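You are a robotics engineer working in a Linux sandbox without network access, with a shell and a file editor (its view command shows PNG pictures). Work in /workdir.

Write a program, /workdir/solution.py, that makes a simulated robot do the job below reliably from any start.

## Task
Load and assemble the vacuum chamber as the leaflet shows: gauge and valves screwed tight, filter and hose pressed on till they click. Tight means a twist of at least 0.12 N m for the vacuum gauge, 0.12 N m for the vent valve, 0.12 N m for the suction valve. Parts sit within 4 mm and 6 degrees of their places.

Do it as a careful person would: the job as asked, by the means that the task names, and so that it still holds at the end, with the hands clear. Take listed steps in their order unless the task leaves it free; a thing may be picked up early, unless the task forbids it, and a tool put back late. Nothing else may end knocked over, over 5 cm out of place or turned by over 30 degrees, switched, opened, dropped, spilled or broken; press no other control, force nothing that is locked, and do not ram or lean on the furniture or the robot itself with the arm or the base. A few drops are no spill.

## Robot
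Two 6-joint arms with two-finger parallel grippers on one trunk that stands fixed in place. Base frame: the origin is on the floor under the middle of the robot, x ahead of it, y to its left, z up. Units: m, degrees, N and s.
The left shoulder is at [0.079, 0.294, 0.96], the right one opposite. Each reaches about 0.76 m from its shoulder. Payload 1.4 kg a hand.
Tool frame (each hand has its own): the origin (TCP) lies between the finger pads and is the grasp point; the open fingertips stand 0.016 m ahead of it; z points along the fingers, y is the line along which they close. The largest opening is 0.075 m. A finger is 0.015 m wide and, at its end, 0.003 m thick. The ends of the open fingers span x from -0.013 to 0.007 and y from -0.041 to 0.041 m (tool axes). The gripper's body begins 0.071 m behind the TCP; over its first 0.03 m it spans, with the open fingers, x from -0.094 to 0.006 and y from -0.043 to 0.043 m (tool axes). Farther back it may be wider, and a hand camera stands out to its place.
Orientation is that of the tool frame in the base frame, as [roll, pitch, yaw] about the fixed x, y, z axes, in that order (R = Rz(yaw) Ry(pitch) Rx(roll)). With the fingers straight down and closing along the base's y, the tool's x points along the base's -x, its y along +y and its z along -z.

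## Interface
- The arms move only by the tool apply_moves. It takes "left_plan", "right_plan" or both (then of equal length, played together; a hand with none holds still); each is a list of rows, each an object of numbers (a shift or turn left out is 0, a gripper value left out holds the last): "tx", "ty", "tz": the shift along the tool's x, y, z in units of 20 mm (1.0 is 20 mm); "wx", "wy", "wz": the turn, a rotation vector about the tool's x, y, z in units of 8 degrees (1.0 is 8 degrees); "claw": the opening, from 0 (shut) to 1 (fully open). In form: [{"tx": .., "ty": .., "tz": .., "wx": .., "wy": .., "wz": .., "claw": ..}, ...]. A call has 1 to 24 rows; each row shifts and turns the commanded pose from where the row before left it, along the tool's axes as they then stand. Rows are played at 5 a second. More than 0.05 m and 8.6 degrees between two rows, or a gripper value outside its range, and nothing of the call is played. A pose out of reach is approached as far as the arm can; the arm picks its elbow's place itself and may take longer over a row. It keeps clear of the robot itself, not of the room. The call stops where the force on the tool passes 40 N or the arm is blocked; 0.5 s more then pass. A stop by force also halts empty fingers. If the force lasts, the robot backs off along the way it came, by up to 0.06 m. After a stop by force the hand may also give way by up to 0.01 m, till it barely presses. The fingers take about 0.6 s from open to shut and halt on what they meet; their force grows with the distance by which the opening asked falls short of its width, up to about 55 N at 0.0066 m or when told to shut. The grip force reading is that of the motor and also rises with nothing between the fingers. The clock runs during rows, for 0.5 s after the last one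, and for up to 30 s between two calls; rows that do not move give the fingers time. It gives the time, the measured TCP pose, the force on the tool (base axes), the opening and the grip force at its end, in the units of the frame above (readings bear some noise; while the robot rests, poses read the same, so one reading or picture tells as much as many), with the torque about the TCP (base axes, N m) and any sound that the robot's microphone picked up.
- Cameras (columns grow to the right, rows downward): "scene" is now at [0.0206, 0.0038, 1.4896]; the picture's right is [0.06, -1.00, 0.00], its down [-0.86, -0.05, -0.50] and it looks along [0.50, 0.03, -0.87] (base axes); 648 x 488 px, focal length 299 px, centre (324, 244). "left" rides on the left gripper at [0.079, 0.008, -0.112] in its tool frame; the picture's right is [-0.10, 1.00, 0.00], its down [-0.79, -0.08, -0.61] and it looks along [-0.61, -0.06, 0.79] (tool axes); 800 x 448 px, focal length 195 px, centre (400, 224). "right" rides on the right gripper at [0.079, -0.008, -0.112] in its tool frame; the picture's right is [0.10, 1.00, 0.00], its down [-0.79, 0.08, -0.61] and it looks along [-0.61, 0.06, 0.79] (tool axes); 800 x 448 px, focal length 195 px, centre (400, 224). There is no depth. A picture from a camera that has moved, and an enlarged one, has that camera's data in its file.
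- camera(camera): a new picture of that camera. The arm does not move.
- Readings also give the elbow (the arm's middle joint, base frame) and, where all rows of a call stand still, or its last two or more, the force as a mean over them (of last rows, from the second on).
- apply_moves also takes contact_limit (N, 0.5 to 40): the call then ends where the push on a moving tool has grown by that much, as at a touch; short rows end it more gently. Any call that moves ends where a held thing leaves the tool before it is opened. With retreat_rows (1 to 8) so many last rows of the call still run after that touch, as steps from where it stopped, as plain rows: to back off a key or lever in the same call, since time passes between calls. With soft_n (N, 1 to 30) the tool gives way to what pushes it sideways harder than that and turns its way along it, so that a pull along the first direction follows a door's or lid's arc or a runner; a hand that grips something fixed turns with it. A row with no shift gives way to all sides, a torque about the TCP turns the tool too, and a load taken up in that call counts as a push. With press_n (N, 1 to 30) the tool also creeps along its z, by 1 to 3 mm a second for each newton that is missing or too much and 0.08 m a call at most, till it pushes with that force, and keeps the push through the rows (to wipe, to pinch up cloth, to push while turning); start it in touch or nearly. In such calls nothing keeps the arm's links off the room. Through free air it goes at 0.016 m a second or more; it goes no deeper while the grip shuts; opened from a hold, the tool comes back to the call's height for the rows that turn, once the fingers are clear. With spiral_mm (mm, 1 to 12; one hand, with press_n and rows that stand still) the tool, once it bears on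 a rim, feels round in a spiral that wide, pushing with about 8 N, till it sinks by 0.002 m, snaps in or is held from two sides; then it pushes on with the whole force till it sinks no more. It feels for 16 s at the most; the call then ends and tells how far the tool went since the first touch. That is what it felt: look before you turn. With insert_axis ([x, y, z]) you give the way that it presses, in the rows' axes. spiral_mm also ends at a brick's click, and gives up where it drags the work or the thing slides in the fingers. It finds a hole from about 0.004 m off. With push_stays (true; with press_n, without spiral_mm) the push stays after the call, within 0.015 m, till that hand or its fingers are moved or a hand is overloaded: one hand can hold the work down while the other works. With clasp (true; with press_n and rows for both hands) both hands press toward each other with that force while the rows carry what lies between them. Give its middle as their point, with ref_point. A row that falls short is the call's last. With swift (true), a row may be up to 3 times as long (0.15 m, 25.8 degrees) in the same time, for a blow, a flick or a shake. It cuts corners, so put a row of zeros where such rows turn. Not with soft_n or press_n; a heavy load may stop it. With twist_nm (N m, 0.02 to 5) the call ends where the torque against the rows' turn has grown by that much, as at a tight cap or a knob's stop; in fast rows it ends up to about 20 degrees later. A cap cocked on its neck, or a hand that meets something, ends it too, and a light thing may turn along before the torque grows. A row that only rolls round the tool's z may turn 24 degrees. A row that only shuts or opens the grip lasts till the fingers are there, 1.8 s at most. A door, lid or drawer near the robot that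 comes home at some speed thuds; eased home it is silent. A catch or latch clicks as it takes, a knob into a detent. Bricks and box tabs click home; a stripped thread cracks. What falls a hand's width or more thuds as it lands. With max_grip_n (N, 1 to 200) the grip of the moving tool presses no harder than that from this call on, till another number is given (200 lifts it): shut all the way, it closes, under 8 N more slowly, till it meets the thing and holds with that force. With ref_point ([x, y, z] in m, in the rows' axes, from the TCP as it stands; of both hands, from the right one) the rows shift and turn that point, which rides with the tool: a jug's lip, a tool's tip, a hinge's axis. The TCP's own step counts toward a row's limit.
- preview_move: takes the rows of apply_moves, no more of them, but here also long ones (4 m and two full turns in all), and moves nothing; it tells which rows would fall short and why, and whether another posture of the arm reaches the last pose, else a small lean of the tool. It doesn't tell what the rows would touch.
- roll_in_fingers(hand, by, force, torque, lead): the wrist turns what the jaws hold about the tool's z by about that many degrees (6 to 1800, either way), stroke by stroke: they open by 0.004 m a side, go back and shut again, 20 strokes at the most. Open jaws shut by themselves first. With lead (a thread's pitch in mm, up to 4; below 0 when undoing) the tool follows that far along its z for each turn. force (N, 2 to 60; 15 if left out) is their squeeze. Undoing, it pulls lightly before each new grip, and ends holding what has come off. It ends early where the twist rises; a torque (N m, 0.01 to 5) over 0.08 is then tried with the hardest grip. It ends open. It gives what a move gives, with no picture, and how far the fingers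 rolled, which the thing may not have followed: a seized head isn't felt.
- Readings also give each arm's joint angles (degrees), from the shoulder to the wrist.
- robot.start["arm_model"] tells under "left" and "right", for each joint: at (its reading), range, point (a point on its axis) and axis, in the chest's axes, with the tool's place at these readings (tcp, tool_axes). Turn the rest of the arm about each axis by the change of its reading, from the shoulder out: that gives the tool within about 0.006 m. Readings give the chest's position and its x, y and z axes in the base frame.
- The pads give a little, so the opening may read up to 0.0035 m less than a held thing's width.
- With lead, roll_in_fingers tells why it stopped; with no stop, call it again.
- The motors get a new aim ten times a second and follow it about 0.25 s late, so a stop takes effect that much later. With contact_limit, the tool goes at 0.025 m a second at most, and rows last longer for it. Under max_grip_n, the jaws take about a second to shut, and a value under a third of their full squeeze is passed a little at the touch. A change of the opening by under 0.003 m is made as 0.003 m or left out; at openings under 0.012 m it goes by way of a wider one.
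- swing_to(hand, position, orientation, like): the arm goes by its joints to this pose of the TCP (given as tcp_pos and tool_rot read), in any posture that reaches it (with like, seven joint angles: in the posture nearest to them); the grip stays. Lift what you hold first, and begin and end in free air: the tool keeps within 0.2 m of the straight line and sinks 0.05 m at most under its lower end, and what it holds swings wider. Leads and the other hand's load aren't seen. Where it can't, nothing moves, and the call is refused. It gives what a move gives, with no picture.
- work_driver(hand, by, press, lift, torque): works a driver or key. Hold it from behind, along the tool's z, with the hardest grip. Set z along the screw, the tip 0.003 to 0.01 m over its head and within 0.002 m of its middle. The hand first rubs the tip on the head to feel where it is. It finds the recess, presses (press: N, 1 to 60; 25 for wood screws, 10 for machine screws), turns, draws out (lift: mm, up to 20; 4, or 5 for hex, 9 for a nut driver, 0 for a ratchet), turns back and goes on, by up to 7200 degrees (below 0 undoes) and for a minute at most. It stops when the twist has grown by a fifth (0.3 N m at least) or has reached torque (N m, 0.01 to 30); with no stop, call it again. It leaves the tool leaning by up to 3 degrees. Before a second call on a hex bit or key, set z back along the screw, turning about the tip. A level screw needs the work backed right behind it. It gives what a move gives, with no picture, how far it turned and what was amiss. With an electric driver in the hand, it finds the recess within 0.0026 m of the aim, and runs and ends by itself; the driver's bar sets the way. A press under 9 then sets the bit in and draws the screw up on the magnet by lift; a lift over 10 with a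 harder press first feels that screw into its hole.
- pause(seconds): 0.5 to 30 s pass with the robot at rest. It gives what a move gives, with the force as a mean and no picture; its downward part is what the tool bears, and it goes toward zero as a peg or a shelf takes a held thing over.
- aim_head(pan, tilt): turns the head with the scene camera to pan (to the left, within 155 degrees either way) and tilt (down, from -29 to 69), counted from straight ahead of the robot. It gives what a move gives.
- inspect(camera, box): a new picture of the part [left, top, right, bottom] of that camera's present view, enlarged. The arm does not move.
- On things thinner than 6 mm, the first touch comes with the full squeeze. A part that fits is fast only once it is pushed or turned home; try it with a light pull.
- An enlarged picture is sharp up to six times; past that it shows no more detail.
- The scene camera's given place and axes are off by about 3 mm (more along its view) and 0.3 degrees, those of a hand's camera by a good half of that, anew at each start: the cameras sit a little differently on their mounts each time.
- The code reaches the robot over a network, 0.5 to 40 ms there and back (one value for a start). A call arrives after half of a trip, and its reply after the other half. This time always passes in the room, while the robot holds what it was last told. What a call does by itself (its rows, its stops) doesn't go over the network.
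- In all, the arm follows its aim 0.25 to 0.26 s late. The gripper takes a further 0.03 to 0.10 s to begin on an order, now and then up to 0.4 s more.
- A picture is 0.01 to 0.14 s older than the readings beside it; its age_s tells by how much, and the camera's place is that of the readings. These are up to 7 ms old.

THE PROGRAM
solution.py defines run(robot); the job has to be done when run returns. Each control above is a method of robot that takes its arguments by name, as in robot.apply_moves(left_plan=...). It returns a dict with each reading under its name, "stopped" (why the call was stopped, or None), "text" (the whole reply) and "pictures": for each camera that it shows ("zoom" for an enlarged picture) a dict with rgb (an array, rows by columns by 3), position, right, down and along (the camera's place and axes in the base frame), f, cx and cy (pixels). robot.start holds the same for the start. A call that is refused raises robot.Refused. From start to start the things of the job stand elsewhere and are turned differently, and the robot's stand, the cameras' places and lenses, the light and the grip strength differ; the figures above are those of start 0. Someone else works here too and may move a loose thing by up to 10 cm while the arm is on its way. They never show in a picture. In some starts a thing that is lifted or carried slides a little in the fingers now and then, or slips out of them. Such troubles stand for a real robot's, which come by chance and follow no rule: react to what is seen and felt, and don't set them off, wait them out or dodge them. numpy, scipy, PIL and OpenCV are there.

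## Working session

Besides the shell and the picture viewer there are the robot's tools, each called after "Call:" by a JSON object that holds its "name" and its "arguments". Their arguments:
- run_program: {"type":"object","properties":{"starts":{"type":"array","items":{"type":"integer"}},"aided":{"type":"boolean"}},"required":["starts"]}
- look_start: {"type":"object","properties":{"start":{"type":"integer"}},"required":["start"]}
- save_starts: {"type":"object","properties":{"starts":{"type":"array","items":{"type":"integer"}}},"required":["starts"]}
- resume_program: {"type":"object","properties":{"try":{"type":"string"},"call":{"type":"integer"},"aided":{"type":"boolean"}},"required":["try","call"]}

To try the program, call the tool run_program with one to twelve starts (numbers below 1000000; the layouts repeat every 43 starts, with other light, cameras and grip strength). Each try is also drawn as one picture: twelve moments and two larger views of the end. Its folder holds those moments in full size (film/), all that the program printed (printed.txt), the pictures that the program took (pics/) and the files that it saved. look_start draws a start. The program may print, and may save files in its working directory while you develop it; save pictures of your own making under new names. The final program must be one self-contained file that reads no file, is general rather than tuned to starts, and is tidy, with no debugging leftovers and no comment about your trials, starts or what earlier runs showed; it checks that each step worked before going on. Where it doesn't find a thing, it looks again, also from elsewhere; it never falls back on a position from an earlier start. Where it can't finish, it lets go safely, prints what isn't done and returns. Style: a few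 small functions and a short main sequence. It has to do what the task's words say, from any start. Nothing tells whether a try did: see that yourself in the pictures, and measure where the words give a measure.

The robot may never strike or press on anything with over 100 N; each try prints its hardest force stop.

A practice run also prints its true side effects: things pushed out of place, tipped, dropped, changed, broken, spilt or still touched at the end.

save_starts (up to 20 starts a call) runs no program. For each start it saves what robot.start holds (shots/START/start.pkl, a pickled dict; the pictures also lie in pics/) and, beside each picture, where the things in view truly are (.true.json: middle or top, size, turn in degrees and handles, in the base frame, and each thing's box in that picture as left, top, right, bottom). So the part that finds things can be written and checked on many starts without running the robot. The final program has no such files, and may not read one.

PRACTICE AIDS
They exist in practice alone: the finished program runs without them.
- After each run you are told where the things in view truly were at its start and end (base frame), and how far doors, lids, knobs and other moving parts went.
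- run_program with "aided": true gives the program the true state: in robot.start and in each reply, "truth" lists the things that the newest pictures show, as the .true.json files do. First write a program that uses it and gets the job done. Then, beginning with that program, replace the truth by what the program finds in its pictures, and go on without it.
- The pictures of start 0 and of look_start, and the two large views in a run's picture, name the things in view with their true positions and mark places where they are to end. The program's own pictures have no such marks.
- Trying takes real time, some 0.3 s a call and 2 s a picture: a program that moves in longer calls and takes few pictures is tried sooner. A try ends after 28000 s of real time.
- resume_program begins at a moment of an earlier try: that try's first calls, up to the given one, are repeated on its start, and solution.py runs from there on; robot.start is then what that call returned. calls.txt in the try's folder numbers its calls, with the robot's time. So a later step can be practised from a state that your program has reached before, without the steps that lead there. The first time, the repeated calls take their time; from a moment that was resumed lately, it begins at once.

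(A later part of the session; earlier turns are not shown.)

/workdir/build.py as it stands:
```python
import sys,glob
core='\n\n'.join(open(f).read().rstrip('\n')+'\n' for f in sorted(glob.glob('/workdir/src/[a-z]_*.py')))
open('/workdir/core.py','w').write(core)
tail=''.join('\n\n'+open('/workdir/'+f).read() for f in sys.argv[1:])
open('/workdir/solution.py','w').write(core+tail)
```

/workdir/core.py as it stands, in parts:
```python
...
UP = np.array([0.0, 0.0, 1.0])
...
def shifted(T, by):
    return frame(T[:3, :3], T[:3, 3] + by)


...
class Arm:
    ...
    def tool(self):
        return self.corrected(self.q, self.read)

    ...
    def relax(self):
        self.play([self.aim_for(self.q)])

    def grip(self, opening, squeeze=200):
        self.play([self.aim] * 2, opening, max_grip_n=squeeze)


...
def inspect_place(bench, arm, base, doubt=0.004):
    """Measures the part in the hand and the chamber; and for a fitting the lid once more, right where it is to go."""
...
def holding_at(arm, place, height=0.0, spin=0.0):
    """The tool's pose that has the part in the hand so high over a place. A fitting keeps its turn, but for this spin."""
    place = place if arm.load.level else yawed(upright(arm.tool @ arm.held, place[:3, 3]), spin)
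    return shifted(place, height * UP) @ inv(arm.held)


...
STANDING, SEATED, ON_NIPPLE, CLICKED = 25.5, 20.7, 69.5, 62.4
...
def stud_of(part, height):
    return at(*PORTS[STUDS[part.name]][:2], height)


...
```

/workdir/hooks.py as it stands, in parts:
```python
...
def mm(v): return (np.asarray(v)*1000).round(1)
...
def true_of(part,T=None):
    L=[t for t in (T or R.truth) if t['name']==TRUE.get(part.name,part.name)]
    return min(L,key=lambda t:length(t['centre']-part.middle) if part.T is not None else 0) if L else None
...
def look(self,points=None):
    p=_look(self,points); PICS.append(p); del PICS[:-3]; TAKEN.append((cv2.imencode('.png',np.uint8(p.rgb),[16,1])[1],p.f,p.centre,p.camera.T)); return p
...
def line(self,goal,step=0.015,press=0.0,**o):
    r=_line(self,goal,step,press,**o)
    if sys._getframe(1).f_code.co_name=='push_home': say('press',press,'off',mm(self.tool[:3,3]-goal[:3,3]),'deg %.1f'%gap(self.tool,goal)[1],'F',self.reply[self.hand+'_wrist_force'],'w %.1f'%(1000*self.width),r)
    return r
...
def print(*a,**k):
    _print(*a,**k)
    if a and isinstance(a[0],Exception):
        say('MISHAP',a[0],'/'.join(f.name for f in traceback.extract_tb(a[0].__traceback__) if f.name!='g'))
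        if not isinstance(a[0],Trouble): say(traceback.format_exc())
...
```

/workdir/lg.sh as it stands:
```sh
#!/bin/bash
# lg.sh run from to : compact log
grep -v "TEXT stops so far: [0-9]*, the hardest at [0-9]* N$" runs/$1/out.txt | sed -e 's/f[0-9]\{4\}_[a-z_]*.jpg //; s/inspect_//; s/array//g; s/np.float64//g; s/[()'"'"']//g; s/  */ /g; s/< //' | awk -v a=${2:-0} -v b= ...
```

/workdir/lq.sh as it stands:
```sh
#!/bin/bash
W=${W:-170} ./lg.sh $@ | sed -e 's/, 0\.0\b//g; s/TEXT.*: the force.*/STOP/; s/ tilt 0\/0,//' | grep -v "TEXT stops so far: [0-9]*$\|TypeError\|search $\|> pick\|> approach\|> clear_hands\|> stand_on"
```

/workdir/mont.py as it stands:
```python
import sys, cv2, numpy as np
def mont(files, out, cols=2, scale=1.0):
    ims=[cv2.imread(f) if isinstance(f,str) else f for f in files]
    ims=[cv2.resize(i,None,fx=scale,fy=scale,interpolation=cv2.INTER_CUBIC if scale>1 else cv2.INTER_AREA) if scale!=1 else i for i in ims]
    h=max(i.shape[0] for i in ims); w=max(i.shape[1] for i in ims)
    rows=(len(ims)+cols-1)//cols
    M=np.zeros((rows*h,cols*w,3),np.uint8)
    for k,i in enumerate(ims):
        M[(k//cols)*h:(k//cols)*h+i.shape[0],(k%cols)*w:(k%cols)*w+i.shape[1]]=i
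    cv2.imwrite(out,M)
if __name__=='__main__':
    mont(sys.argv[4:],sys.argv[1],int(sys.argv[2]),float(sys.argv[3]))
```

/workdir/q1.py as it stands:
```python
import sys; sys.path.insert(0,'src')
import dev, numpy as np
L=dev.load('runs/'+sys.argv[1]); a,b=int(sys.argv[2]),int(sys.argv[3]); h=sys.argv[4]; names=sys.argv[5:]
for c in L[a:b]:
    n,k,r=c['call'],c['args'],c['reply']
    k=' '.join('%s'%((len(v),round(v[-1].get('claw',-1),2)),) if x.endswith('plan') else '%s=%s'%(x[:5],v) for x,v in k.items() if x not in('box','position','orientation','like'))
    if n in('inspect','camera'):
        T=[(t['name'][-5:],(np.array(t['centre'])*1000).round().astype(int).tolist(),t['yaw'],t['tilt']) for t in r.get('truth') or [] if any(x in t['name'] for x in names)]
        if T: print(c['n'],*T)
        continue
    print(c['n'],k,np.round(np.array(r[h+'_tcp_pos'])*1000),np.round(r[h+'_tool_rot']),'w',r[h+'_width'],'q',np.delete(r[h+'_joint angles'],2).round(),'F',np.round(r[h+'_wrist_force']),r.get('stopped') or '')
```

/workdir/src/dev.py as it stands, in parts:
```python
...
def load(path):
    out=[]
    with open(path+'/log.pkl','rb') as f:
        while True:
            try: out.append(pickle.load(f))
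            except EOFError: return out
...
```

```bash
cd /workdir && python q1.py 040_start14 755 778 left coupler 2>&1 | cut -c1-230; W=200 ./lq.sh 040_start14 740 790
```

```text
755 (15, -1) [355. 175. 925.] [173. -61. -84.] w 0.0207 q [ -8.  24. 120.  52.  30.  75.] F [-0.  0. -0.] 
756 (15, -1) [355. 175. 924.] [172. -61. -83.] w 0.0207 q [ -8.  24. 120.  52.  30.  75.] F [-1.  0.  1.] 
757 ('upler', [351, 167, 926], 94.0, 1)
758 ('upler', [351, 167, 926], 94.0, 1)
759 ('upler', [351, 167, 926], 94.0, 1)
760 (11, -1) [356. 175. 902.] [173. -61. -83.] w 0.0207 q [ -8.  28. 122.  47.  30.  75.] F [-0.  1.  1.] 
761 (8, -1) [357. 175. 901.] [173. -60. -93.] w 0.0207 q [ -7.  36. 109.  64.  34.  60.] F [-2. -1.  2.] 
762 (1, -1) [358. 175. 902.] [173. -61. -93.] w 0.0207 q [ -7.  36. 109.  65.  34.  60.] F [-2. -2. -0.] 
763 ('upler', [352, 167, 903], 84.0, 1)
764 ('upler', [352, 167, 903], 84.0, 1)
765 ('upler', [352, 167, 903], 84.0, 1)
766 (2, -1) [358. 174. 902.] [173. -61. -93.] w 0.0207 q [ -7.  36. 109.  64.  33.  60.] F [-1.  0.  2.] 
767 (1, -1) [358. 174. 901.] [172. -61. -92.] w 0.0207 q [ -7.  36. 108.  65.  33.  60.] F [-1.  0.  5.] 
768 (1, -1) [357. 175. 899.] [171. -61. -92.] w 0.0207 q [ -7.  37. 109.  64.  33.  60.] F [ 2.  3. 10.] 
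769 (1, -1) [358. 174. 902.] [171. -62. -91.] w 0.0207 q [ -7.  37. 109.  65.  33.  60.] F [ 0.  2. -1.] 
770 (1, -1) [358. 174. 902.] [171. -62. -91.] w 0.0207 q [ -7.  37. 109.  65.  33.  60.] F [ 0. -0.  1.] 
771 (2, 0.34) max_g=200 [358. 174. 902.] [171. -62. -91.] w 0.0258 q [ -7.  37. 109.  65.  33.  60.] F [-1.  1. -0.] 
772 (2, 0.44) max_g=200 [358. 174. 902.] [171. -62. -91.] w 0.033 q [ -7.  37. 109.  65.  33.  60.] F [-0. -0. -0.] 
773 (10, -1) [367. 211. 910.] [172. -62. -91.] w 0.033 q [-13.  40. 102.  76.  36.  51.] F [-1. -2.  0.] 
774 (6, -1) [369. 209. 968.] [172. -62. -92.] w 0.033 q [-12.  34.  97.  86.  36.  51.] F [ 2.  2. -1.] 
775 (17, 0.0) [356. 165. 973.] [-180.    8. -148.] w 0.0 q [22. 13. 91. 71. 96. 54.] F [ 1. -0.  1.] 
776 ('upler', [267, 155, 751], 15.0, 90)
777 (15, -1) [356. 167. 956.] [-180.    8. -147.] w 0.0 q [22. 12. 95. 67. 97. 54.] F [-0.  1.  1.] 
[743 1438s] load left [0.75], [ 3.5 0.8 -0.4] tilt 89/89, w 20.7
[745 1446s] > line_up left lid
[746 1446s] load left [0.81], [-8.9 -5. -0.1] tilt 2/2, w 20.7
[747 1446s] chamber left lid [0.65, 0.41, 0.87], [-1.9 -4.5 30.5] yaw -94.5/-95.0, rel [-50.4 -25.3 107.4]
[748 1446s] place left lid foot [ -2. 2.6 107.4] true [ -1.6 2. 107.1]
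[752 1457s] load left [0.82], [-9.9 -6. 0.7] tilt 0/1, w 20.7
[753 1457s] chamber left lid [0.67, 0.83], [-2.7 -5.3 30.7] yaw -94.7/-95.0, rel [-49.6 -27.8 87.8]
[754 1457s] place left lid foot [-1.2 -0.1 87.8] true [-1.4 -0.2 87.2]
[757 1465s] load left [0.79], [-9.1 -6.1 0.7] tilt 0/1, w 20.7
[758 1465s] chamber left lid [0.67, 0.56, 0.78], [-2.3 -5.1 30.8] yaw -94.7/-95.0, rel [-48.2 -28.5 88.7]
[759 1465s] place left lid foot [ 0.3 -0.6 88.5] true [-0.3 -1.1 88.2]
[763 1472s] load left [0.81], [-9.2 -4.6 1.2] tilt 1/1, w 20.7
[764 1472s] chamber left lid [0.68, 0.77], [-2.3 -5.6 31.7] yaw -94.7/-95.0, rel [-49.1 -27.6 65.3]
[765 1472s] place left lid foot [-0.5 0.2 65.4] true [-0.4 -0.1 65.2]
[765 1472s] > push_home left
[766 1474s] press 0 off [0.2 0.1 2.7] deg 0.2 F [-1.1, 0.4, 2.4] w 20.7 None
[767 1475s] press 3 off [ 0.1 -0. 1.8] deg 0.5 F [-1.0, 0.4, 5.3] w 20.7 None
[768 1476s] press 7 off [-0.4 0.5 -0.1] deg 0.8 F [2.3, 2.6, 9.6] w 20.7 None
[769 1477s] > let_go left
[772 1480s] TEXT heard: thud
[774 1484s] > press_down coupler lid
[776 1488s] chamber left lid [0.7, 0.76, 0.12], [-0.8 -3.8 30.6] yaw -94.6/-95.0, None
[780 1499s] chamber left lid [0.66, 0.79, 0.18, 0.11], [-0.8 -4. 29.8] yaw -94.5/-95.0, None
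[781 1504s] > push_home left
[782 1505s] press 0 off [-0.6 -0.3 -1. ] deg 0.1 F [1.2, -0.3, 1.1] w 0.0 None
[783 1506s] press 3 off [-1. 1. -1.] deg 0.3 F [-0.2, 0.3, 0.4] w 0.0 None
[784 1507s] press 7 off [ -3.7 1.5 -10.9] deg 2.0 F [-1.4, 0.6, -0.6] w 0.0 None
[786 1509s] TROUBLE in press_down the coupler has left its nipple
[786 1509s] MISHAP the coupler has left its nipple do_stage/attempt/attempt/press_on/press_down
```

```bash
cd /workdir && for d in runs/03[6-9]_* runs/040_*; do awk -v d=$d '/approach coupler/ && /hold/ {h=$0; sub(/.*hold/,"hold",h)} /> press_down/ {mode="TIP"} /> stand_on/ {mode="HAND"} /> push_home/ {s=""} / press [0-9]+ off/ {x=$0; sub(/.* press /,"",x); sub(/ deg.*F/," F",x); sub(/ w .*/,"",x); s=x; if (h!="") last=d" "mode" "h" | "s} /heard/ {if (h!="" && last!="") {y=$0; sub(/.*heard/,"heard",y); ev=ev" "substr(y,1,16)}} /> let_go|DONE|MISHAP|> push_home/ {if (last!="") {print last, ev; last=""; ev=""}} /DONE coupler/ {h=""}' $d/out.txt; done 2>/dev/null | cut -c1-210
```

```text
runs/038_start1 HAND hold [-0.  -6.9  9.8] -> left [470.  76. 904.] pitch -50 yaw -143 | 27 off [0.9 0.6 4.4] F [0.8, -2.4, -0.4] 
runs/038_start1 HAND hold [-0.  -6.9  9.8] -> left [470.  76. 904.] pitch -50 yaw -143 | 23 off [0.3 0.2 3.9] F [0.2, -0.2, 0.7] 
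runs/038_start17 HAND hold [ 0.1 -6.9  9.8] -> left [416. 135. 902.] pitch -50 yaw -139 | 27 off [ 0.3  5.3 12.7] F [0.1, -0.7, 0.4] 
runs/038_start17 HAND hold [ 0.1 -6.9  9.8] -> left [416. 135. 902.] pitch -50 yaw -139 | 27 off [0.7 0.8 6.4] F [-1.8, 1.3, 0.7] 
runs/038_start21 HAND hold [ 0.1 -7.8 11. ] -> left [470.  81. 909.] pitch -60 yaw 82 | 23 off [-0.4  0.5  2.8] F [0.4, -0.6, -0.9] 
runs/038_start21 HAND hold [ 0.1 -7.8 11. ] -> left [470.  81. 909.] pitch -60 yaw 82 | 27 off [ 0.5 -0.1  2.9] F [4.0, 0.3, -0.9] 
runs/038_start25 HAND hold [-0.3 -7.8 11. ] -> left [457. 136. 904.] pitch -60 yaw -142 | 23 off [-1.9  3.8 11.6] F [0.7, -2.6, 0.0] 
runs/038_start25 HAND hold [-0.3 -7.8 11. ] -> left [457. 136. 904.] pitch -60 yaw -142 | 23 off [-0.4  2.3  6. ] F [0.3, 0.6, -0.5]  heard: thud | st
runs/038_start26 HAND hold [-1.1  7.7 11. ] -> left [423. -16. 905.] pitch -60 yaw 69 | 23 off [ -1.8   2.4 -11.6] F [3.1, -3.4, 28.9]  heard: snap
runs/038_start3 HAND hold [ 0.5 -6.9  9.8] -> left [353.  83. 902.] pitch -50 yaw -150 | 27 off [-0.4  2.2  5. ] F [-0.3, -0.9, -1.1] 
runs/038_start3 HAND hold [ 0.5 -6.9  9.8] -> left [353.  83. 902.] pitch -50 yaw -150 | 23 off [-0.6  0.9  0.3] F [0.3, -1.5, 1.8] 
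runs/038_start3 HAND hold [ 0.  0. 10.] -> left [357.  83. 911.] pitch -10 yaw -150 | 27 off [0.7 1.2 4.3] F [-1.8, -0.5, 3.9] 
runs/038_start3 HAND hold [ 0.  0. 10.] -> left [357.  83. 911.] pitch -10 yaw -150 | 23 off [0.7 1.8 4.9] F [-1.3, 0.6, 0.5] 
runs/038_start3 HAND hold [ 0.  0. 10.] -> left [357.  83. 911.] pitch -10 yaw -150 | 19 off [-0.8 -0.6 -7.1] F [-0.3, -0.3, 20.7]  heard: snap | st
runs/038_start30 HAND hold [ 0.4 -7.8 11. ] -> left [384. 130. 906.] pitch -60 yaw -143 | 27 off [ 0.5  3.2 11.5] F [-0.1, -1.9, 0.1] 
runs/038_start30 HAND hold [ 0.4 -7.8 11. ] -> left [384. 130. 906.] pitch -60 yaw -143 | 23 off [ -3.4  -2.6 -12.7] F [-3.5, 0.1, 28.0]  heard: snap | st
runs/038_start31 HAND hold [-0.9 -7.7 11. ] -> left [340. -42. 907.] pitch -60 yaw -157 | 19 off [0.1 1.  1.1] F [-0.9, 1.6, 0.7] 
runs/038_start31 HAND hold [-0.9 -7.7 11. ] -> left [340. -42. 907.] pitch -60 yaw -157 | 19 off [-0.2  0.7  1.1] F [-0.2, -0.5, 0.3] 
runs/038_start31 HAND hold [  3.5 -10.7  10.6] -> left [352. -30. 903.] pitch -70 yaw 67 | 19 off [-1.4  1.1 -8.7] F [1.4, -1.7, 22.7]  heard: snap
runs/038_start6 HAND hold [  2.8 -10.9  10.6] -> left [368. -25. 908.] pitch -70 yaw 67 | 27 off [-0.1  0.2  1.7] F [2.9, 0.0, -0.4] 
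runs/038_start6 HAND hold [  2.8 -10.9  10.6] -> left [368. -25. 908.] pitch -70 yaw 67 | 27 off [-0.   0.3  0.3] F [-0.5, 0.7, 1.5] 
runs/039_start1 TIP hold [ 0.1 -7.8 11. ] -> left [467.  67. 905.] pitch -60 yaw -140 | 11 off [-6.9  1.1 -1.5] F [-2.5, 0.4, 18.5]  heard: snap
runs/039_start21 TIP hold [ 0.2 -6.9  9.8] -> left [470.  71. 902.] pitch -50 yaw -138 | 15 off [-4.8  1.7 -3.1] F [-2.9, 0.2, 20.8]  heard: snap
runs/039_start25 TIP hold [-0.4 -7.8 11. ] -> left [453. 132. 903.] pitch -60 yaw -141 | 11 off [-3.7  2.7  0. ] F [0.3, 1.2, 18.7]  heard: snap
runs/039_start3 TIP hold [ 0.6 -7.8 11. ] -> left [402.  80. 906.] pitch -60 yaw 88 | 3 off [-6.9  4.2  0.9] F [-0.4, 0.0, 9.8] 
runs/039_start3 TIP hold [ 0.6 -7.8 11. ] -> left [402.  80. 906.] pitch -60 yaw 88 | 7 off [-6.1  4.  -1.2] F [0.8, 1.1, 13.3]  heard: snap
runs/039_start30 TIP hold [ 0.4 -7.8 11. ] -> left [380. 128. 902.] pitch -60 yaw -141 | 7 off [-7.8  2.3  1.9] F [-0.8, 0.8, 12.8] 
runs/039_start30 TIP hold [ 0.4 -7.8 11. ] -> left [380. 128. 902.] pitch -60 yaw -141 | 11 off [-7.5 -0.1  0.7] F [-1.6, 0.5, 20.2] 
runs/039_start31 TIP hold [-0.3  6.9  9.8] -> right [340. -38. 902.] pitch -50 yaw 142 | 3 off [ -5.5  -5.1 -11.8] F [0.3, -0.6, 1.3] 
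runs/039_start31 TIP hold [-0.3  6.9  9.8] -> right [340. -38. 902.] pitch -50 yaw 142 | 7 off [ -6.8  -9.1 -21.3] F [-0.6, -0.4, -0.4] 
runs/039_start6 TIP hold [ 0.  -7.8  8.5] -> left [363. -27. 903.] pitch -60 yaw 66 | 11 off [-2.7  7.5 -1.6] F [-1.8, 1.3, 20.7]  heard: snap
runs/040_start0 HAND hold [-0.2 -7.8 11. ] -> left [411.  57. 910.] pitch -60 yaw -145 | 7 off [-0.1 -0.9 -1.2] F [-1.2, -2.9, 8.7] 
runs/040_start0 TIP hold [-0.2 -7.8 11. ] -> left [411.  57. 910.] pitch -60 yaw -145 | 15 off [ 0.7  2.  -4.3] F [-1.2, 1.2, 20.8]  heard: snap | st
runs/040_start10 HAND hold [-0.1 -6.6  8.9] -> left [336. -38. 898.] pitch -70 yaw 69 | 7 off [-1.3  0.9 -2.1] F [0.1, 2.3, 11.9] 
runs/040_start10 TIP hold [-0.1 -6.6  8.9] -> left [336. -38. 898.] pitch -70 yaw 69 | 15 off [ 0.8 -1.4 -3.9] F [-0.3, 1.4, 18.6]  heard: snap
runs/040_start14 HAND hold [-0.5 -7.8 11. ] -> left [352. 171. 903.] pitch -60 yaw 81 | 7 off [-0.4  0.5 -0.1] F [2.3, 2.6, 9.6] 
runs/040_start14 TIP hold [-0.5 -7.8 11. ] -> left [352. 171. 903.] pitch -60 yaw 81 | 7 off [ -3.7   1.5 -10.9] F [-1.4, 0.6, -0.6] 
runs/040_start14 HAND hold [-0.7 -7.8 11. ] -> left [352. 170. 901.] pitch -60 yaw 80 | 7 off [-0.4  0.5  0.8] F [0.1, -1.1, 10.0] 
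runs/040_start14 TIP hold [-0.7 -7.8 11. ] -> left [352. 170. 901.] pitch -60 yaw 80 | 3 off [ -4.3   3.5 -10.1] F [1.9, -1.4, 1.4] 
runs/040_start14 HAND hold [-0.5 -7.8 11. ] -> left [350. 169. 903.] pitch -60 yaw 83 | 7 off [-0.7  0.5  0.4] F [0.9, 1.9, 8.4] 
runs/040_start14 TIP hold [-0.5 -7.8 11. ] -> left [350. 169. 903.] pitch -60 yaw 83 | 7 off [ -7.9   5.4 -13.8] F [-1.2, -0.1, -0.7] 
runs/040_start16 HAND hold [ 0.1 -6.9  9.8] -> left [353.  46. 907.] pitch -50 yaw -143 | 7 off [-0.9 -0.8 -2.3] F [0.3, -1.7, 9.1] 
runs/040_start16 TIP hold [ 0.1 -6.9  9.8] -> left [353.  46. 907.] pitch -50 yaw -143 | 15 off [ 1.8 -0.2 -4.4] F [0.5, -1.5, 21.2]  heard: snap
runs/040_start19 HAND hold [ 0.  -8.  10.7] -> left [371. 217. 908.] pitch -50 yaw -134 | 7 off [-0.7 -1.  -0.8] F [0.9, 2.3, 10.0] 
runs/040_start19 TIP hold [ 0.  -8.  10.7] -> left [371. 217. 908.] pitch -50 yaw -134 | 11 off [-5.  -1.3  0. ] F [-1.3, -0.1, 20.8]  heard: snap
runs/040_start20 HAND hold [ 0.8 -8.4  7.1] -> left [331.  65. 902.] pitch -70 yaw 76 | 7 off [ 0.1 -0.4  3.4] F [0.9, 0.8, 9.9] 
runs/040_start20 TIP hold [ 0.8 -8.4  7.1] -> left [331.  65. 902.] pitch -70 yaw 76 | 7 off [ -8.2   8.1 -14.6] F [1.2, -0.9, 1.3] 
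runs/040_start20 HAND hold [ 0.8 -8.4  7.1] -> left [331.  65. 902.] pitch -70 yaw 76 | 11 off [-0.4 -1.2 -6.1] F [-2.3, -2.2, 15.6]  heard: snap
runs/040_start28 HAND hold [-0.8 -3.4  8.5] -> left [396.  46. 902.] pitch -60 yaw -149 | 7 off [ 0.7 -0.2  4.3] F [-2.7, 2.6, 12.5] 
runs/040_start28 TIP hold [-0.8 -3.4  8.5] -> left [396.  46. 902.] pitch -60 yaw -149 | 7 off [8.6 5.1 1.8] F [1.6, 0.9, 14.5] 
runs/040_start28 TIP hold [-0.8 -3.4  8.5] -> left [396.  46. 902.] pitch -60 yaw -149 | 15 off [ 2.3  1.8 -2.1] F [-0.5, -0.1, 20.7]  heard: snap
runs/040_start4 HAND hold [ 0.  0. 22.] -> left [355. 119. 916.] pitch 10 yaw 17 | 7 off [ 0.2 -0.3  0.6] F [-1.0, 1.8, 12.4] 
runs/040_start4 TIP hold [ 0.  0. 22.] -> left [355. 119. 916.] pitch 10 yaw 17 | 15 off [ 0.3 -2.4  2.4] F [-1.0, -0.8, 22.8]  heard: snap
runs/040_start7 HAND hold [-0.  -7.8 11. ] -> left [378. 174. 902.] pitch -60 yaw -141 | 7 off [-0.2 -0.4 -2.7] F [-2.2, 2.3, 11.3] 
runs/040_start7 TIP hold [-0.  -7.8 11. ] -> left [378. 174. 902.] pitch -60 yaw -141 | 15 off [ 1.2  2.8 -1.5] F [0.6, -0.1, 19.4]  heard: snap
runs/040_start9 HAND hold [ 0.3 -7.8  8.5] -> left [415.  87. 900.] pitch -60 yaw -146 | 7 off [0.1 2.7 2.1] F [-2.7, -0.2, 12.7] 
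runs/040_start9 TIP hold [ 0.3 -7.8  8.5] -> left [415.  87. 900.] pitch -60 yaw -146 | 15 off [ 3.1 -0.3  0.9] F [0.3, 1.0, 21.1]  heard: snap
```

```bash
cd /workdir && python q1.py 040_start0 634 644 left lid pot 2>&1 | cut -c1-230; grep -n "stopped in row" runs/040_start0/out.txt | cut -c1-300; grep -n "best_stroke\|> tighten" runs/040_start0/out.txt | cut -c1-200; cat q1.py
```

```text
634 ('r pot', [442, 27, 782], -93.0, 0) ('r lid', [443, 28, 842], -96.0, 0)
635 (1, -1) [407. -33. 887.] [-176.   -4. -109.] w 0.044 q [ 38.  42.  70.  64.  88. 109.] F [-3.  2. -1.] 
636 (2, -1) [408. -34. 887.] [-176.   -3. -109.] w 0.044 q [ 38.  42.  69.  64.  88. 109.] F [-2.  2.  0.] 
637 (2, -1) [409. -34. 884.] [-177.   -4. -109.] w 0.044 q [ 38.  42.  69.  64.  88. 109.] F [-1. -0.  1.] 
638 (2, 0.0) max_g=45 [407. -32. 883.] [-177.   -4. -109.] w 0.0244 q [ 38.  42.  70.  64.  88. 109.] F [-2.  2.  2.] 
639 (1, -1) [406. -33. 881.] [-177.   -3. -109.] w 0.0244 q [ 38.  42.  70.  64.  88. 109.] F [-2.  0.  7.] 
640 (24, -1) twist=0.45 [416. -50. 879.] [-176.    9.  146.] w 0.0244 q [43. 62. 32. 76. 87.  9.] F [ 5. -6.  4.] stopped in row 16 (left hand): the force on the tool passed its limit at 40 N (the readings are from after the stop)
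641 hand=left [417. -52. 882.] [-176.   10.  146.] w 0.0244 q [43. 62. 33. 76. 87.  9.] F [ 0.  1. -0.] 
642 (2, -1) [416. -50. 878.] [-176.    9.  146.] w 0.0244 q [43. 63. 31. 76. 88.  9.] F [-19.  16.   8.] 
643 (1, -1) [417. -52. 878.] [-176.    9.  141.] w 0.0244 q [43. 63. 30. 76. 87.  4.] F [-14.  13.  10.] 
292:[640 1181s]   TEXT stops so far: 1, the hardest at 40 N | stopped in row 16 (left hand): the force on the tool passed its limit at 40 N (the readings are from after the stop); the
192:[317 675s] > tighten gauge lid
193:[317 675s]  < best_stroke gauge ('left [502.  14. 886.] pitch 30 yaw 42', 150)
239:[469 893s] > tighten suction valve lid
240:[469 893s]  < best_stroke suction valve ('left [418.  79. 882.] pitch 0 yaw 83', 180)
284:[601 1098s] > tighten vent valve lid
285:[601 1098s]  < best_stroke vent valve ('left [406. -19. 874.] pitch 0 yaw 67', 180)
330:[676 1212s] > tighten vent valve lid
331:[676 1212s]  < best_stroke vent valve ('right [415. -44. 879.] pitch 5 yaw 151', 180)
import sys; sys.path.insert(0,'src')
import dev, numpy as np
L=dev.load('runs/'+sys.argv[1]); a,b=int(sys.argv[2]),int(sys.argv[3]); h=sys.argv[4]; names=sys.argv[5:]
for c in L[a:b]:
    n,k,r=c['call'],c['args'],c['reply']
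    k=' '.join('%s'%((len(v),round(v[-1].get('claw',-1),2)),) if x.endswith('plan') else '%s=%s'%(x[:5],v) for x,v in k.items() if x not in('box','position','orientation','like'))
    if n in('inspect','camera'):
        T=[(t['name'][-5:],(np.array(t['centre'])*1000).round().astype(int).tolist(),t['yaw'],t['tilt']) for t in r.get('truth') or [] if any(x in t['name'] for x in names)]
        if T: print(c['n'],*T)
        continue
    print(c['n'],k,np.round(np.array(r[h+'_tcp_pos'])*1000),np.round(r[h+'_tool_rot']),'w',r[h+'_width'],'q',np.delete(r[h+'_joint angles'],2).round(),'F',np.round(r[h+'_wrist_force']),r.get('stopped') or '')
```

```bash
cd /workdir && for s in 21 6 30 26; do echo == $s; awk '/approach coupler/{on=1} on' runs/038_start$s/out.txt | grep "press \|foot\|heard\|MISHAP\|DONE\|push_home" | cut -c1-150 | head -32; done
```

```text
== 21
[797 1504s] MISHAP the coupler is not where it was do_stage/attempt/attempt/press_on/bring/fetch/approach/inspect_part
[844 1603s]   < inspect_place left lid foot [  2.4  -5.8 113.8] true [  4.4  -5.7 114.1]
[850 1615s]   < inspect_place left lid foot [-1.6  0.7 90.3] true [ 0.4  0.6 89.2]
[854 1620s]   < inspect_place left lid foot [ 0.3  0.1 90.3] true [ 2.5 -0.  89.2]
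[860 1627s]  < inspect_place left lid foot [-1.   0.3 65.1] true [ 0.2  1.  66.2]
[860 1627s] > push_home left lid
[861 1629s]  press 3 off [0.3 0.7 1.1] deg 0.3 F [3.7, 0.3, 3.6] w 20.8 None
[862 1630s]  press 7 off [-0.6 -0.2 -1.7] deg 0.3 F [0.0, 0.8, 10.9] w 20.8 None
[863 1630s]  press 11 off [ 0.2  1.6 -2.8] deg 0.5 F [1.0, -1.4, 14.7] w 20.8 None
[864 1631s]  press 15 off [-0.7  1.3 -4.3] deg 0.7 F [-1.3, 0.3, 19.2] w 20.8 None
[865 1632s]  press 19 off [-2.8  1.  -7.1] deg 0.9 F [1.0, 0.7, 26.3] w 20.8 None
[867 1635s]  press 23 off [-0.4  0.5  2.8] deg 2.1 F [0.4, -0.6, -0.9] w 20.8 stopped in row 3 (left hand): the arm was blocked (hand on something out
[872 1636s]   < inspect_place left lid foot [-0.8  1.9 86.2] true [-0.   2.  87.2]
[877 1645s]   < inspect_place left lid foot [-0.6  0.4 91.1] true [ 0.2  0.9 91.2]
[883 1652s]  < inspect_place left lid foot [-0.9  0.5 65.8] true [ 0.1  1.  66.2]
[883 1652s] > push_home left lid
[884 1654s]  press 3 off [-0.1  0.1  1.1] deg 0.2 F [0.7, 1.4, 5.2] w 20.8 None
[885 1655s]  press 7 off [-0.7  0.9 -1.4] deg 0.3 F [-2.8, 0.5, 10.4] w 20.8 None
[886 1656s]  press 11 off [-0.7  0.6 -2.5] deg 0.3 F [-0.7, -0.8, 14.2] w 20.8 None
[887 1657s]  press 15 off [-0.8  1.2 -4. ] deg 0.8 F [-1.4, -0.8, 18.4] w 20.8 None
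[888 1658s]  press 19 off [-2.2  1.7 -6.4] deg 0.9 F [3.2, -0.5, 24.8] w 20.8 None
[889 1659s]  press 23 off [-2.6  1.4 -9.1] deg 1.4 F [-0.4, -1.4, 28.4] w 20.8 None
[891 1661s]  press 27 off [ 0.5 -0.1  2.9] deg 3.4 F [4.0, 0.3, -0.9] w 20.8 stopped in row 4 (left hand): the arm was blocked (hand on something outs
[896 1662s]   < inspect_place left lid foot [-0.3  2.1 85.2] true [-1.1  2.8 87.2]
[901 1671s]   < inspect_place left lid foot [ 0.1  0.  89. ] true [ 0.2  1.  90.2]
[907 1677s]  < inspect_place left lid foot [-1.1  0.5 65.7] true [-0.8  0.7 66.2]
[913 1690s] MISHAP the coupler is not where it was do_stage/attempt/attempt/press_on/take_hold/approach/inspect_part
[925 1719s] MISHAP the coupler is not where it was do_stage/attempt/attempt/press_on/bring/fetch/approach/inspect_part
[951 1775s] MISHAP the left arm finds no free way do_stage/attempt/attempt/shift_aside/move_roughly/travel
[974 1830s] MISHAP the fingers missed the coupler do_stage/attempt/attempt/shift_aside/move_roughly
[995 1882s] MISHAP the fingers missed the coupler do_stage/attempt/attempt/shift_aside/move_roughly
== 6
[823 1544s] MISHAP no hand can take the coupler toward its place do_stage/attempt/attempt/press_on/bring/fetch/approach
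[851 1605s]   < inspect_place left lid foot [  2.    1.5 110. ] true [  2.5   1.1 111.1]
[859 1623s]   < inspect_place left lid foot [ 0.4  0.8 88.9] true [ 0.7  0.5 90.2]
[865 1635s]   < inspect_place left lid foot [-1.7  1.3 87.5] true [-1.3  1.  89.2]
[869 1639s]   < inspect_place left lid foot [ 1.4 -1.4 89.6] true [ 2.  -1.4 90.2]
[874 1647s]   < inspect_place left lid foot [-1.2  0.1 90.4] true [-0.2  0.2 91.2]
[880 1654s]  < inspect_place left lid foot [-0.2 -0.5 64.2] true [-0.2 -0.6 66.2]
[880 1654s] > push_home left lid
[881 1655s]  press 3 off [-0.1  0.  -0.3] deg 0.7 F [-5.1, 0.2, 3.7] w 20.9 None
[882 1656s]  press 7 off [ 0.5  1.8 -2.3] deg 0.8 F [2.8, -1.7, 6.8] w 20.9 None
[883 1657s]  press 11 off [-1.2  0.4 -3.3] deg 0.9 F [3.4, -2.1, 12.7] w 20.9 None
[884 1658s]  press 15 off [-0.3  1.1 -5.1] deg 0.9 F [-1.5, -2.5, 17.7] w 20.9 None
[885 1659s]  press 19 off [-2.5  0.6 -7.2] deg 1.0 F [2.8, -0.9, 22.4] w 20.9 None
[886 1660s]  press 23 off [-1.4  2.6 -8.6] deg 1.0 F [5.5, -3.6, 28.5] w 20.9 None
[888 1662s]  press 27 off [-0.1  0.2  1.7] deg 3.8 F [2.9, 0.0, -0.4] w 20.9 stopped in row 4 (left hand): the arm was blocked (hand on something outs
[893 1664s]   < inspect_place left lid foot [-3.1  1.1 75.2] true [-4.5  1.  77.2]
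[898 1671s]   < inspect_place left lid foot [-1.   0.9 88.3] true [-0.4  0.5 90.2]
[905 1686s]   < inspect_place left lid foot [ 0.  -0.8 91.1] true [ 0.8 -0.4 93.2]
[911 1691s]  < inspect_place left lid foot [-0.  -0.7 63.3] true [-0.3 -0.4 66.2]
[911 1691s] > push_home left lid
[912 1693s]  press 3 off [ 0.1  1.4 -1.1] deg 1.1 F [-3.0, -0.1, 3.4] w 20.9 None
[913 1693s]  press 7 off [-1.5  0.2 -3.6] deg 0.8 F [-0.9, 0.4, 9.6] w 20.9 None
[914 1694s]  press 11 off [-0.8  0.3 -5. ] deg 0.1 F [-1.1, 0.4, 15.5] w 20.9 None
[915 1695s]  press 15 off [-0.6  0.7 -6.1] deg 0.2 F [-1.1, -1.6, 17.3] w 20.9 None
[916 1696s]  press 19 off [-1.6  0.4 -7.1] deg 0.5 F [1.5, -0.9, 22.8] w 20.9 None
[917 1698s]  press 23 off [-1.3  2.6 -9.6] deg 0.9 F [1.4, -3.2, 27.2] w 20.9 None
[919 1699s]  press 27 off [-0.   0.3  0.3] deg 4.7 F [-0.5, 0.7, 1.5] w 20.9 stopped in row 4 (left hand): the arm was blocked (hand on something outs
[924 1701s]   < inspect_place left lid foot [ 0.8  0.5 75.7] true [-0.5  1.5 78.2]
[930 1713s]   < inspect_place left lid foot [-0.7 -0.7 90. ] true [-0.3 -0.4 92.2]
[936 1724s]   < inspect_place left lid foot [ 0.8 -1.6 89.8] true [ 1.9 -1.2 91.2]
[940 1728s]   < inspect_place left lid foot [-0.4  0.6 88.2] true [ 0.7  0.5 89.2]
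[946 1734s]  < inspect_place left lid foot [-0.3  0.  67.1] true [-0.3 -0.4 69.2]
== 30
[812 1511s]   < inspect_place left lid foot [  1.2  -6.3 100.7] true [  2.4  -5.3 101.1]
[820 1529s]   < inspect_place left lid foot [ 0.  -0.3 90.1] true [ 1.7  0.9 91.2]
[826 1536s]  < inspect_place left lid foot [-0.9 -0.6 64.4] true [ 0.5  0.2 66.2]
[826 1536s] > push_home left lid
[827 1538s]  press 3 off [-0.3 -0.7 -0.5] deg 0.5 F [-0.2, 1.2, 5.0] w 20.7 None
[828 1538s]  press 7 off [ 0.4 -0.3 -2.4] deg 0.9 F [-0.9, -0.6, 7.5] w 20.7 None
[829 1539s]  press 11 off [ 0.4 -2.  -4.4] deg 0.5 F [-4.2, 3.0, 15.9] w 20.7 None
[830 1540s]  press 15 off [ 0.2 -1.9 -5.1] deg 0.9 F [-1.2, -1.0, 18.7] w 20.7 None
[831 1541s]  press 19 off [-0.9 -0.9 -8. ] deg 1.1 F [-1.3, -0.3, 23.1] w 20.7 None
[832 1542s]  press 23 off [ -1.8  -1.3 -12.2] deg 1.4 F [-1.9, -1.0, 27.2] w 20.7 None
[834 1544s]  press 27 off [ 0.5  3.2 11.5] deg 6.0 F [-0.1, -1.9, 0.1] w 20.7 stopped in row 3 (left hand): the arm was blocked (hand on something out
[839 1546s]   < inspect_place left lid foot [ -2.5   6.6 105.8] true [ -0.1   7.4 106.1]
[845 1557s]   < inspect_place left lid foot [-0.7  0.6 90.9] true [ 0.6  2.3 92.2]
[851 1569s]   < inspect_place left lid foot [ 1.3  0.1 88.4] true [ 2.4  1.3 89.2]
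[858 1584s]   < inspect_place left lid foot [-0.7  0.7 90.3] true [ 0.5  2.4 91.2]
[864 1590s]  < inspect_place left lid foot [-0.4 -0.2 64.5] true [ 0.3  1.7 66.2]
[864 1590s] > push_home left lid
[865 1591s]  press 3 off [-0.2 -0.4 -0.6] deg 1.1 F [-3.4, -1.4, 5.7] w 20.7 None
[866 1592s]  press 7 off [-0.5 -2.2 -1.7] deg 0.9 F [0.8, 0.7, 6.3] w 20.7 None
[867 1593s]  press 11 off [-0.4 -2.5 -3.1] deg 1.0 F [-2.6, 0.2, 12.4] w 20.7 None
[868 1594s]  press 15 off [-0.8 -2.5 -4.9] deg 1.6 F [-2.5, -1.2, 17.7] w 20.7 None
[869 1595s]  press 19 off [-2.2 -2.6 -7.4] deg 1.9 F [-2.9, 1.5, 22.1] w 20.7 None
[870 1596s]  TEXT heard: snap | stops so far: 1
[870 1596s]  press 23 off [ -3.4  -2.6 -12.7] deg 2.5 F [-3.5, 0.1, 28.0] w 20.9 None
[875 1601s] DONE coupler cpu 350
[876 1607s]  TEXT heard: thud | stops so far: 1
== 26
[695 1269s]   < inspect_place left lid foot [ -1.4  -2.4 103.8] true [ -0.7  -0.6 105.1]
[700 1278s]   < inspect_place left lid foot [ 0.2  1.  90.1] true [ 0.6  1.8 92.2]
[704 1283s]   < inspect_place left lid foot [-0.8 -0.3 89.9] true [-0.3  0.6 91.2]
[710 1290s]  < inspect_place left lid foot [-0.3 -0.3 67.4] true [-0.3  0.7 69.2]
[710 1290s] > push_home left lid
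[711 1291s]  press 3 off [-0.   0.8  0.2] deg 0.5 F [1.1, -0.1, 3.2] w 20.7 None
[712 1292s]  press 7 off [-1.2 -0.2 -1.9] deg 0.8 F [5.9, -0.8, 7.8] w 20.9 None
[713 1293s]  press 11 off [-0.4  1.7 -4.1] deg 0.6 F [4.7, -3.6, 13.1] w 20.9 None
[714 1294s]  press 15 off [-1.   1.1 -6. ] deg 1.2 F [-1.3, -1.8, 16.9] w 20.9 None
[715 1295s]  press 19 off [-1.6  1.5 -8.4] deg 1.6 F [0.6, -2.8, 23.2] w 20.9 None
[716 1296s]  TEXT heard: snap
[716 1296s]  press 23 off [ -1.8   2.4 -11.6] deg 1.9 F [3.1, -3.4, 28.9] w 20.9 None
[721 1300s] DONE coupler cpu 343
[724 1314s] MISHAP the filter is not where it was do_stage/attempt/attempt/press_on/bring/fetch/approach/inspect_part
[737 1322s] MISHAP no hand can get at the filter do_stage/attempt/attempt/shift_aside
[766 1408s] MISHAP the filter is not where it was do_stage/attempt/attempt/press_on/bring/fetch/approach/inspect_part
[776 1414s] MISHAP no hand can get at the filter do_stage/attempt/attempt/shift_aside
[785 1414s] MISHAP no hand can get at the filter do_stage/attempt/attempt/shift_aside
[794 1414s] MISHAP no hand can get at the filter do_stage/attempt/attempt/shift_aside
[803 1414s] MISHAP no hand can get at the filter do_stage/attempt/attempt/shift_aside
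```

```bash
cd /workdir && W=170 ./lq.sh 040_start20 700 1100 | grep -v "chamber left\|load left\|part left\|chamber right" | head -90
```

```text
[703 1337s] > true_up lid
[703 1337s] DONE filter cpu 322
[703 1337s] STATE 703 coupler
[707 1350s] TROUBLE in part the coupler is not where it was
[707 1350s] TROUBLE in approach the coupler is not where it was
[707 1350s] MISHAP the coupler is not where it was do_stage/attempt/attempt/press_on/bring/fetch/approach/part
[707 1350s] > let_go left
[720 1360s] search coupler 0.54 [172.7 -87.3 89.7] tilt 89/111
[720 1360s] survey pump ? leaf 15 pot 6 hold 7 coup 193
[720 1360s] STATE 720 coupler
[722 1395s] TROUBLE in part the coupler is not where it was
[722 1395s] part right coupler [0.08], [172.7 -87.3 89.7] tilt 89/111
[722 1395s] TROUBLE in approach the coupler is not where it was
[722 1395s] MISHAP the coupler is not where it was do_stage/attempt/attempt/press_on/bring/fetch/approach/part
[722 1395s] > let_go right
[735 1406s] search coupler 0.30 [ 0.1 4.4 -9.9] tilt 94/111
[735 1406s] survey pump ? leaf 15 pot 6 hold 7 coup 4
[735 1406s] STATE 735 coupler
[735 1406s] > look_from left
[743 1430s] search coupler 0.30 [ 0.1 4.4 -9.9] tilt 94/111
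[743 1430s] > look_from right
[753 1441s] search coupler 0.30 [ 0.1 4.4 -9.9] tilt 94/111
[753 1441s] > look_from left
[764 1451s] search coupler 0.30 [ 0.1 4.4 -9.9] tilt 94/111
[764 1451s] > look_from right
[775 1464s] search coupler 0.30 [ 0.1 4.4 -9.9] tilt 94/111
[775 1464s] > look_from left
[788 1476s] search coupler 0.30 [ 0.1 4.4 -9.9] tilt 94/111
[788 1476s] > look_from right
[802 1491s] search coupler 0.30 [ 0.1 4.4 -9.9] tilt 94/111
[802 1491s] TROUBLE in approach no hand can take the coupler toward its place
[802 1491s] > shift_aside coupler
[802 1491s] TROUBLE in shift_aside no hand can get at the coupler
[802 1491s] MISHAP no hand can get at the coupler do_stage/attempt/attempt/shift_aside
[812 1509s] search coupler 0.31 [ 3.9 2.7 -9.6] tilt 95/111
[812 1509s] survey pump ? leaf 15 pot 6 hold 7 coup 4
[812 1509s] STATE 812 coupler
[812 1509s] > look_from left
[821 1535s] search coupler 0.31 [ 3.9 2.7 -9.6] tilt 95/111
[821 1535s] > look_from right
[831 1546s] search coupler 0.54 [281. -26.3 -9.6] tilt 102/111
[833 1562s] TROUBLE in part the coupler is not where it was
[833 1562s] part right coupler [0.07], [281. -26.3 -9.6] tilt 102/111
[833 1562s] TROUBLE in approach the coupler is not where it was
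[833 1562s] MISHAP the coupler is not where it was do_stage/attempt/attempt/press_on/bring/fetch/approach/part
[833 1562s] > let_go right
[847 1574s] search coupler 0.30 [ 6. 2.2 -10.6] tilt 95/111
[847 1574s] survey pump ? leaf 15 pot 6 hold 7 coup 6
[847 1574s] STATE 847 coupler
[847 1574s] > look_from left
[856 1599s] search coupler 0.30 [ 6. 2.2 -10.6] tilt 95/111
[856 1599s] > look_from right
[866 1610s] search coupler 0.33 [280.6 -27.2 -9.8] tilt 102/111
[866 1610s] > look_from left
[877 1620s] search coupler 0.33 [280.6 -27.2 -9.8] tilt 102/111
[877 1620s] > look_from right
[888 1633s] search coupler 0.33 [280.6 -27.2 -9.8] tilt 102/111
[888 1633s] > look_from left
[901 1645s] search coupler 0.45 [239.1 -64.8 -10.5] tilt 99/111
[905 1669s] TROUBLE in part the coupler is not where it was
[905 1669s] part right coupler [0.01], [239.1 -64.8 -10.5] tilt 99/111
[905 1669s] TROUBLE in approach the coupler is not where it was
[905 1669s] MISHAP the coupler is not where it was do_stage/attempt/attempt/press_on/bring/fetch/approach/part
[905 1669s] > let_go right
[919 1684s] search coupler 0.31 [ 5.9 1.9 -10.5] tilt 94/111
[919 1684s] survey pump ? leaf 15 pot 6 hold 7 coup 6
[919 1684s] STATE 919 coupler
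[919 1684s] > look_from left
[927 1708s] search coupler 0.31 [ 5.9 1.9 -10.5] tilt 94/111
[927 1708s] > look_from right
[937 1719s] search coupler 0.31 [ 5.9 1.9 -10.5] tilt 94/111
[937 1719s] > look_from left
[948 1729s] search coupler 0.31 [ 5.9 1.9 -10.5] tilt 94/111
[948 1729s] > look_from right
[959 1742s] search coupler 0.31 [ 5.9 1.9 -10.5] tilt 94/111
[959 1742s] > look_from left
[972 1755s] search coupler 0.31 [ 5.9 1.9 -10.5] tilt 94/111
[972 1755s] > look_from right
[986 1769s] search coupler 0.32 [ 3.9 32.9 -13.6] tilt 100/111
[986 1769s] TROUBLE in approach no hand can take the coupler toward its place
[986 1769s] > shift_aside coupler
[986 1769s] > move_roughly
[992 1803s] TROUBLE in move_roughly the fingers missed the coupler
[992 1803s] TROUBLE in shift_aside the fingers missed the coupler
[992 1803s] MISHAP the fingers missed the coupler do_stage/attempt/attempt/shift_aside/move_roughly
[992 1803s] cpu 556
[993 1803s] END chamber pot [0. 0. 0.] 87.0 0
[993 1803s] END cup carrier [-1. 0. -2.] 90.0 0
[993 1803s] END silicone cup [-1. 42. -3.] -48.0 0
[993 1803s] END silicone cup [ -1. -42. -3.] 159.0 0
```

```bash
cd /workdir && ls runs/040_start14 | grep "^f07[5-8]" | tr '\n' ' '; ls runs/040_start14/film 2>/dev/null | head -20; python mont.py /tmp/m.png 3 0.6 runs/040_start14/f0763* runs/040_start14/f0764* runs/040_start14/f0776* ; for s in 0 7 9 10 16 19 28 20 14; do n=$(grep -B3 "> push_home" runs/040_start$s/out.txt | grep "foot" | tail -1 | sed 's/^\[\([0-9]*\) .*/\1/'); echo $s $n $(python q1.py 040_start$s $((n-1)) $((n+1)) left coupler | head -1); done
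```

```text
f0752_load_coupler.jpg f0753_base_lid.jpg f0757_load_coupler.jpg f0758_base_lid.jpg f0763_load_coupler.jpg f0764_base_lid.jpg f0776_base_lid.jpg f0780_base_lid.jpg 00_0s.png
01_72s.png
02_129s.png
03_258s.png
04_397s.png
05_612s.png
06_937s.png
07_1158s.png
08_1423s.png
09_1611s.png
10_1875s.png
11_2003s.png
0 898 897 ('upler', [419, 65, 904], -152.0, 0)
7 872 871 ('upler', [384, 184, 902], 16.0, 0)
9 733 732 ('upler', [419, 90, 907], -154.0, 1)
10 1016 1015 ('upler', [332, -41, 906], 60.0, 2)
16 661 660 ('upler', [357, 47, 904], -152.0, 2)
19 860 859 ('upler', [371, 225, 905], -132.0, 1)
28 809 808 ('upler', [404, 49, 910], -134.0, 1)
20 694 693 ('upler', [266, 64, 769], -93.0, 111)
14 957 956 ('upler', [350, 166, 903], 75.0, 1)
```

View /tmp/m.png

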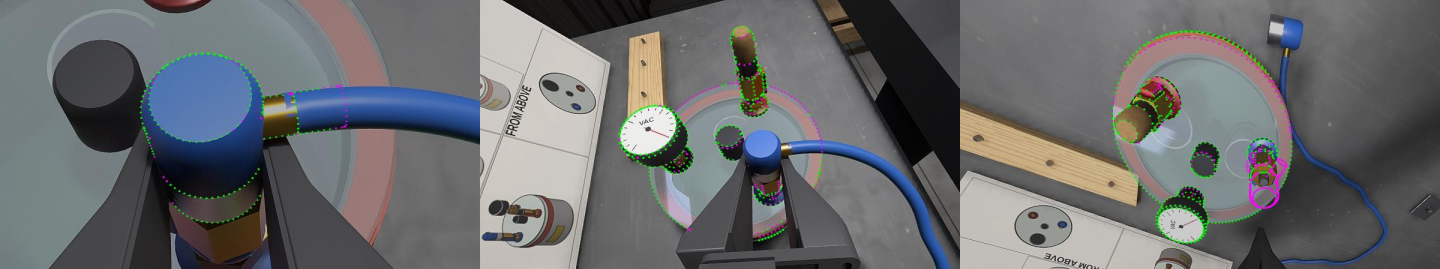

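```bash
cd /workdir && ls runs/040_start14 | grep -v "^f0\|^case\|^state" ; ls runs/040_start14 | grep "case_076"; cat > x9.py <<'E'
RESUME=('040_start14',762); CAP=5000
def tz(tag):
    a=B.arms[0]; a.look(a.load.hull if a.load else B.parts['coupler'].hull); t=true_of(B.parts['coupler']); v=true_of(B.parts['lid'])
    cv2.imwrite('t%d.jpg'%R.n,np.uint8(PICS[-1].rgb)[...,::-1])
    print(tag,t and (mm(t['centre']),t['tilt'],t['yaw']),v and mm(v['centre']),'w',a.width,'clicks',a.clicks,'F',a.reply['left_wrist_force'],a.reply['left_moment'],mm(a.tool[:3,3]))
def resumed(bench,tag):
    arm,lid=bench.arms[0],bench.parts['lid']; part=arm.load
    inspect_place(bench,arm,lid); tz('start')
    home=holding_at(arm, lid.T @ stud_of(part, CLICKED)); c=arm.clicks
    for press in (0,7,11,15,19,22):
        s=arm.line(home,0.003,press); tz('press %d %s'%(press,s))
        if s or arm.clicks>c: return
    arm.relax(); tz('relaxed')
    arm.grip(arm.width+0.004); tz('opened')
    arm.line(shifted(arm.tool,0.004*UP),0.002); tz('raised')
    arm.grip(0,45); tz('gripped')
    inspect_place(bench,arm,lid)
    home=holding_at(arm, lid.T @ stud_of(part, CLICKED))
    for press in (0,7,11,15,19,22):
        s=arm.line(home,0.003,press); tz('press %d %s'%(press,s))
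        if s or arm.clicks>c: return
E
python build.py hooks.py x9.py
```

```text
calls.txt
f1006_part_coupler.jpg
f1009_part_coupler.jpg
f1014_load_coupler.jpg
f1016_load_coupler.jpg
f1017_base_lid.jpg
f1023_load_coupler.jpg
f1024_base_lid.jpg
film
film.png
log.pkl
out.txt
pics
printed.txt
solution.py
case_0763_inspect_load.pkl
case_0764_inspect_chamber.pkl
```

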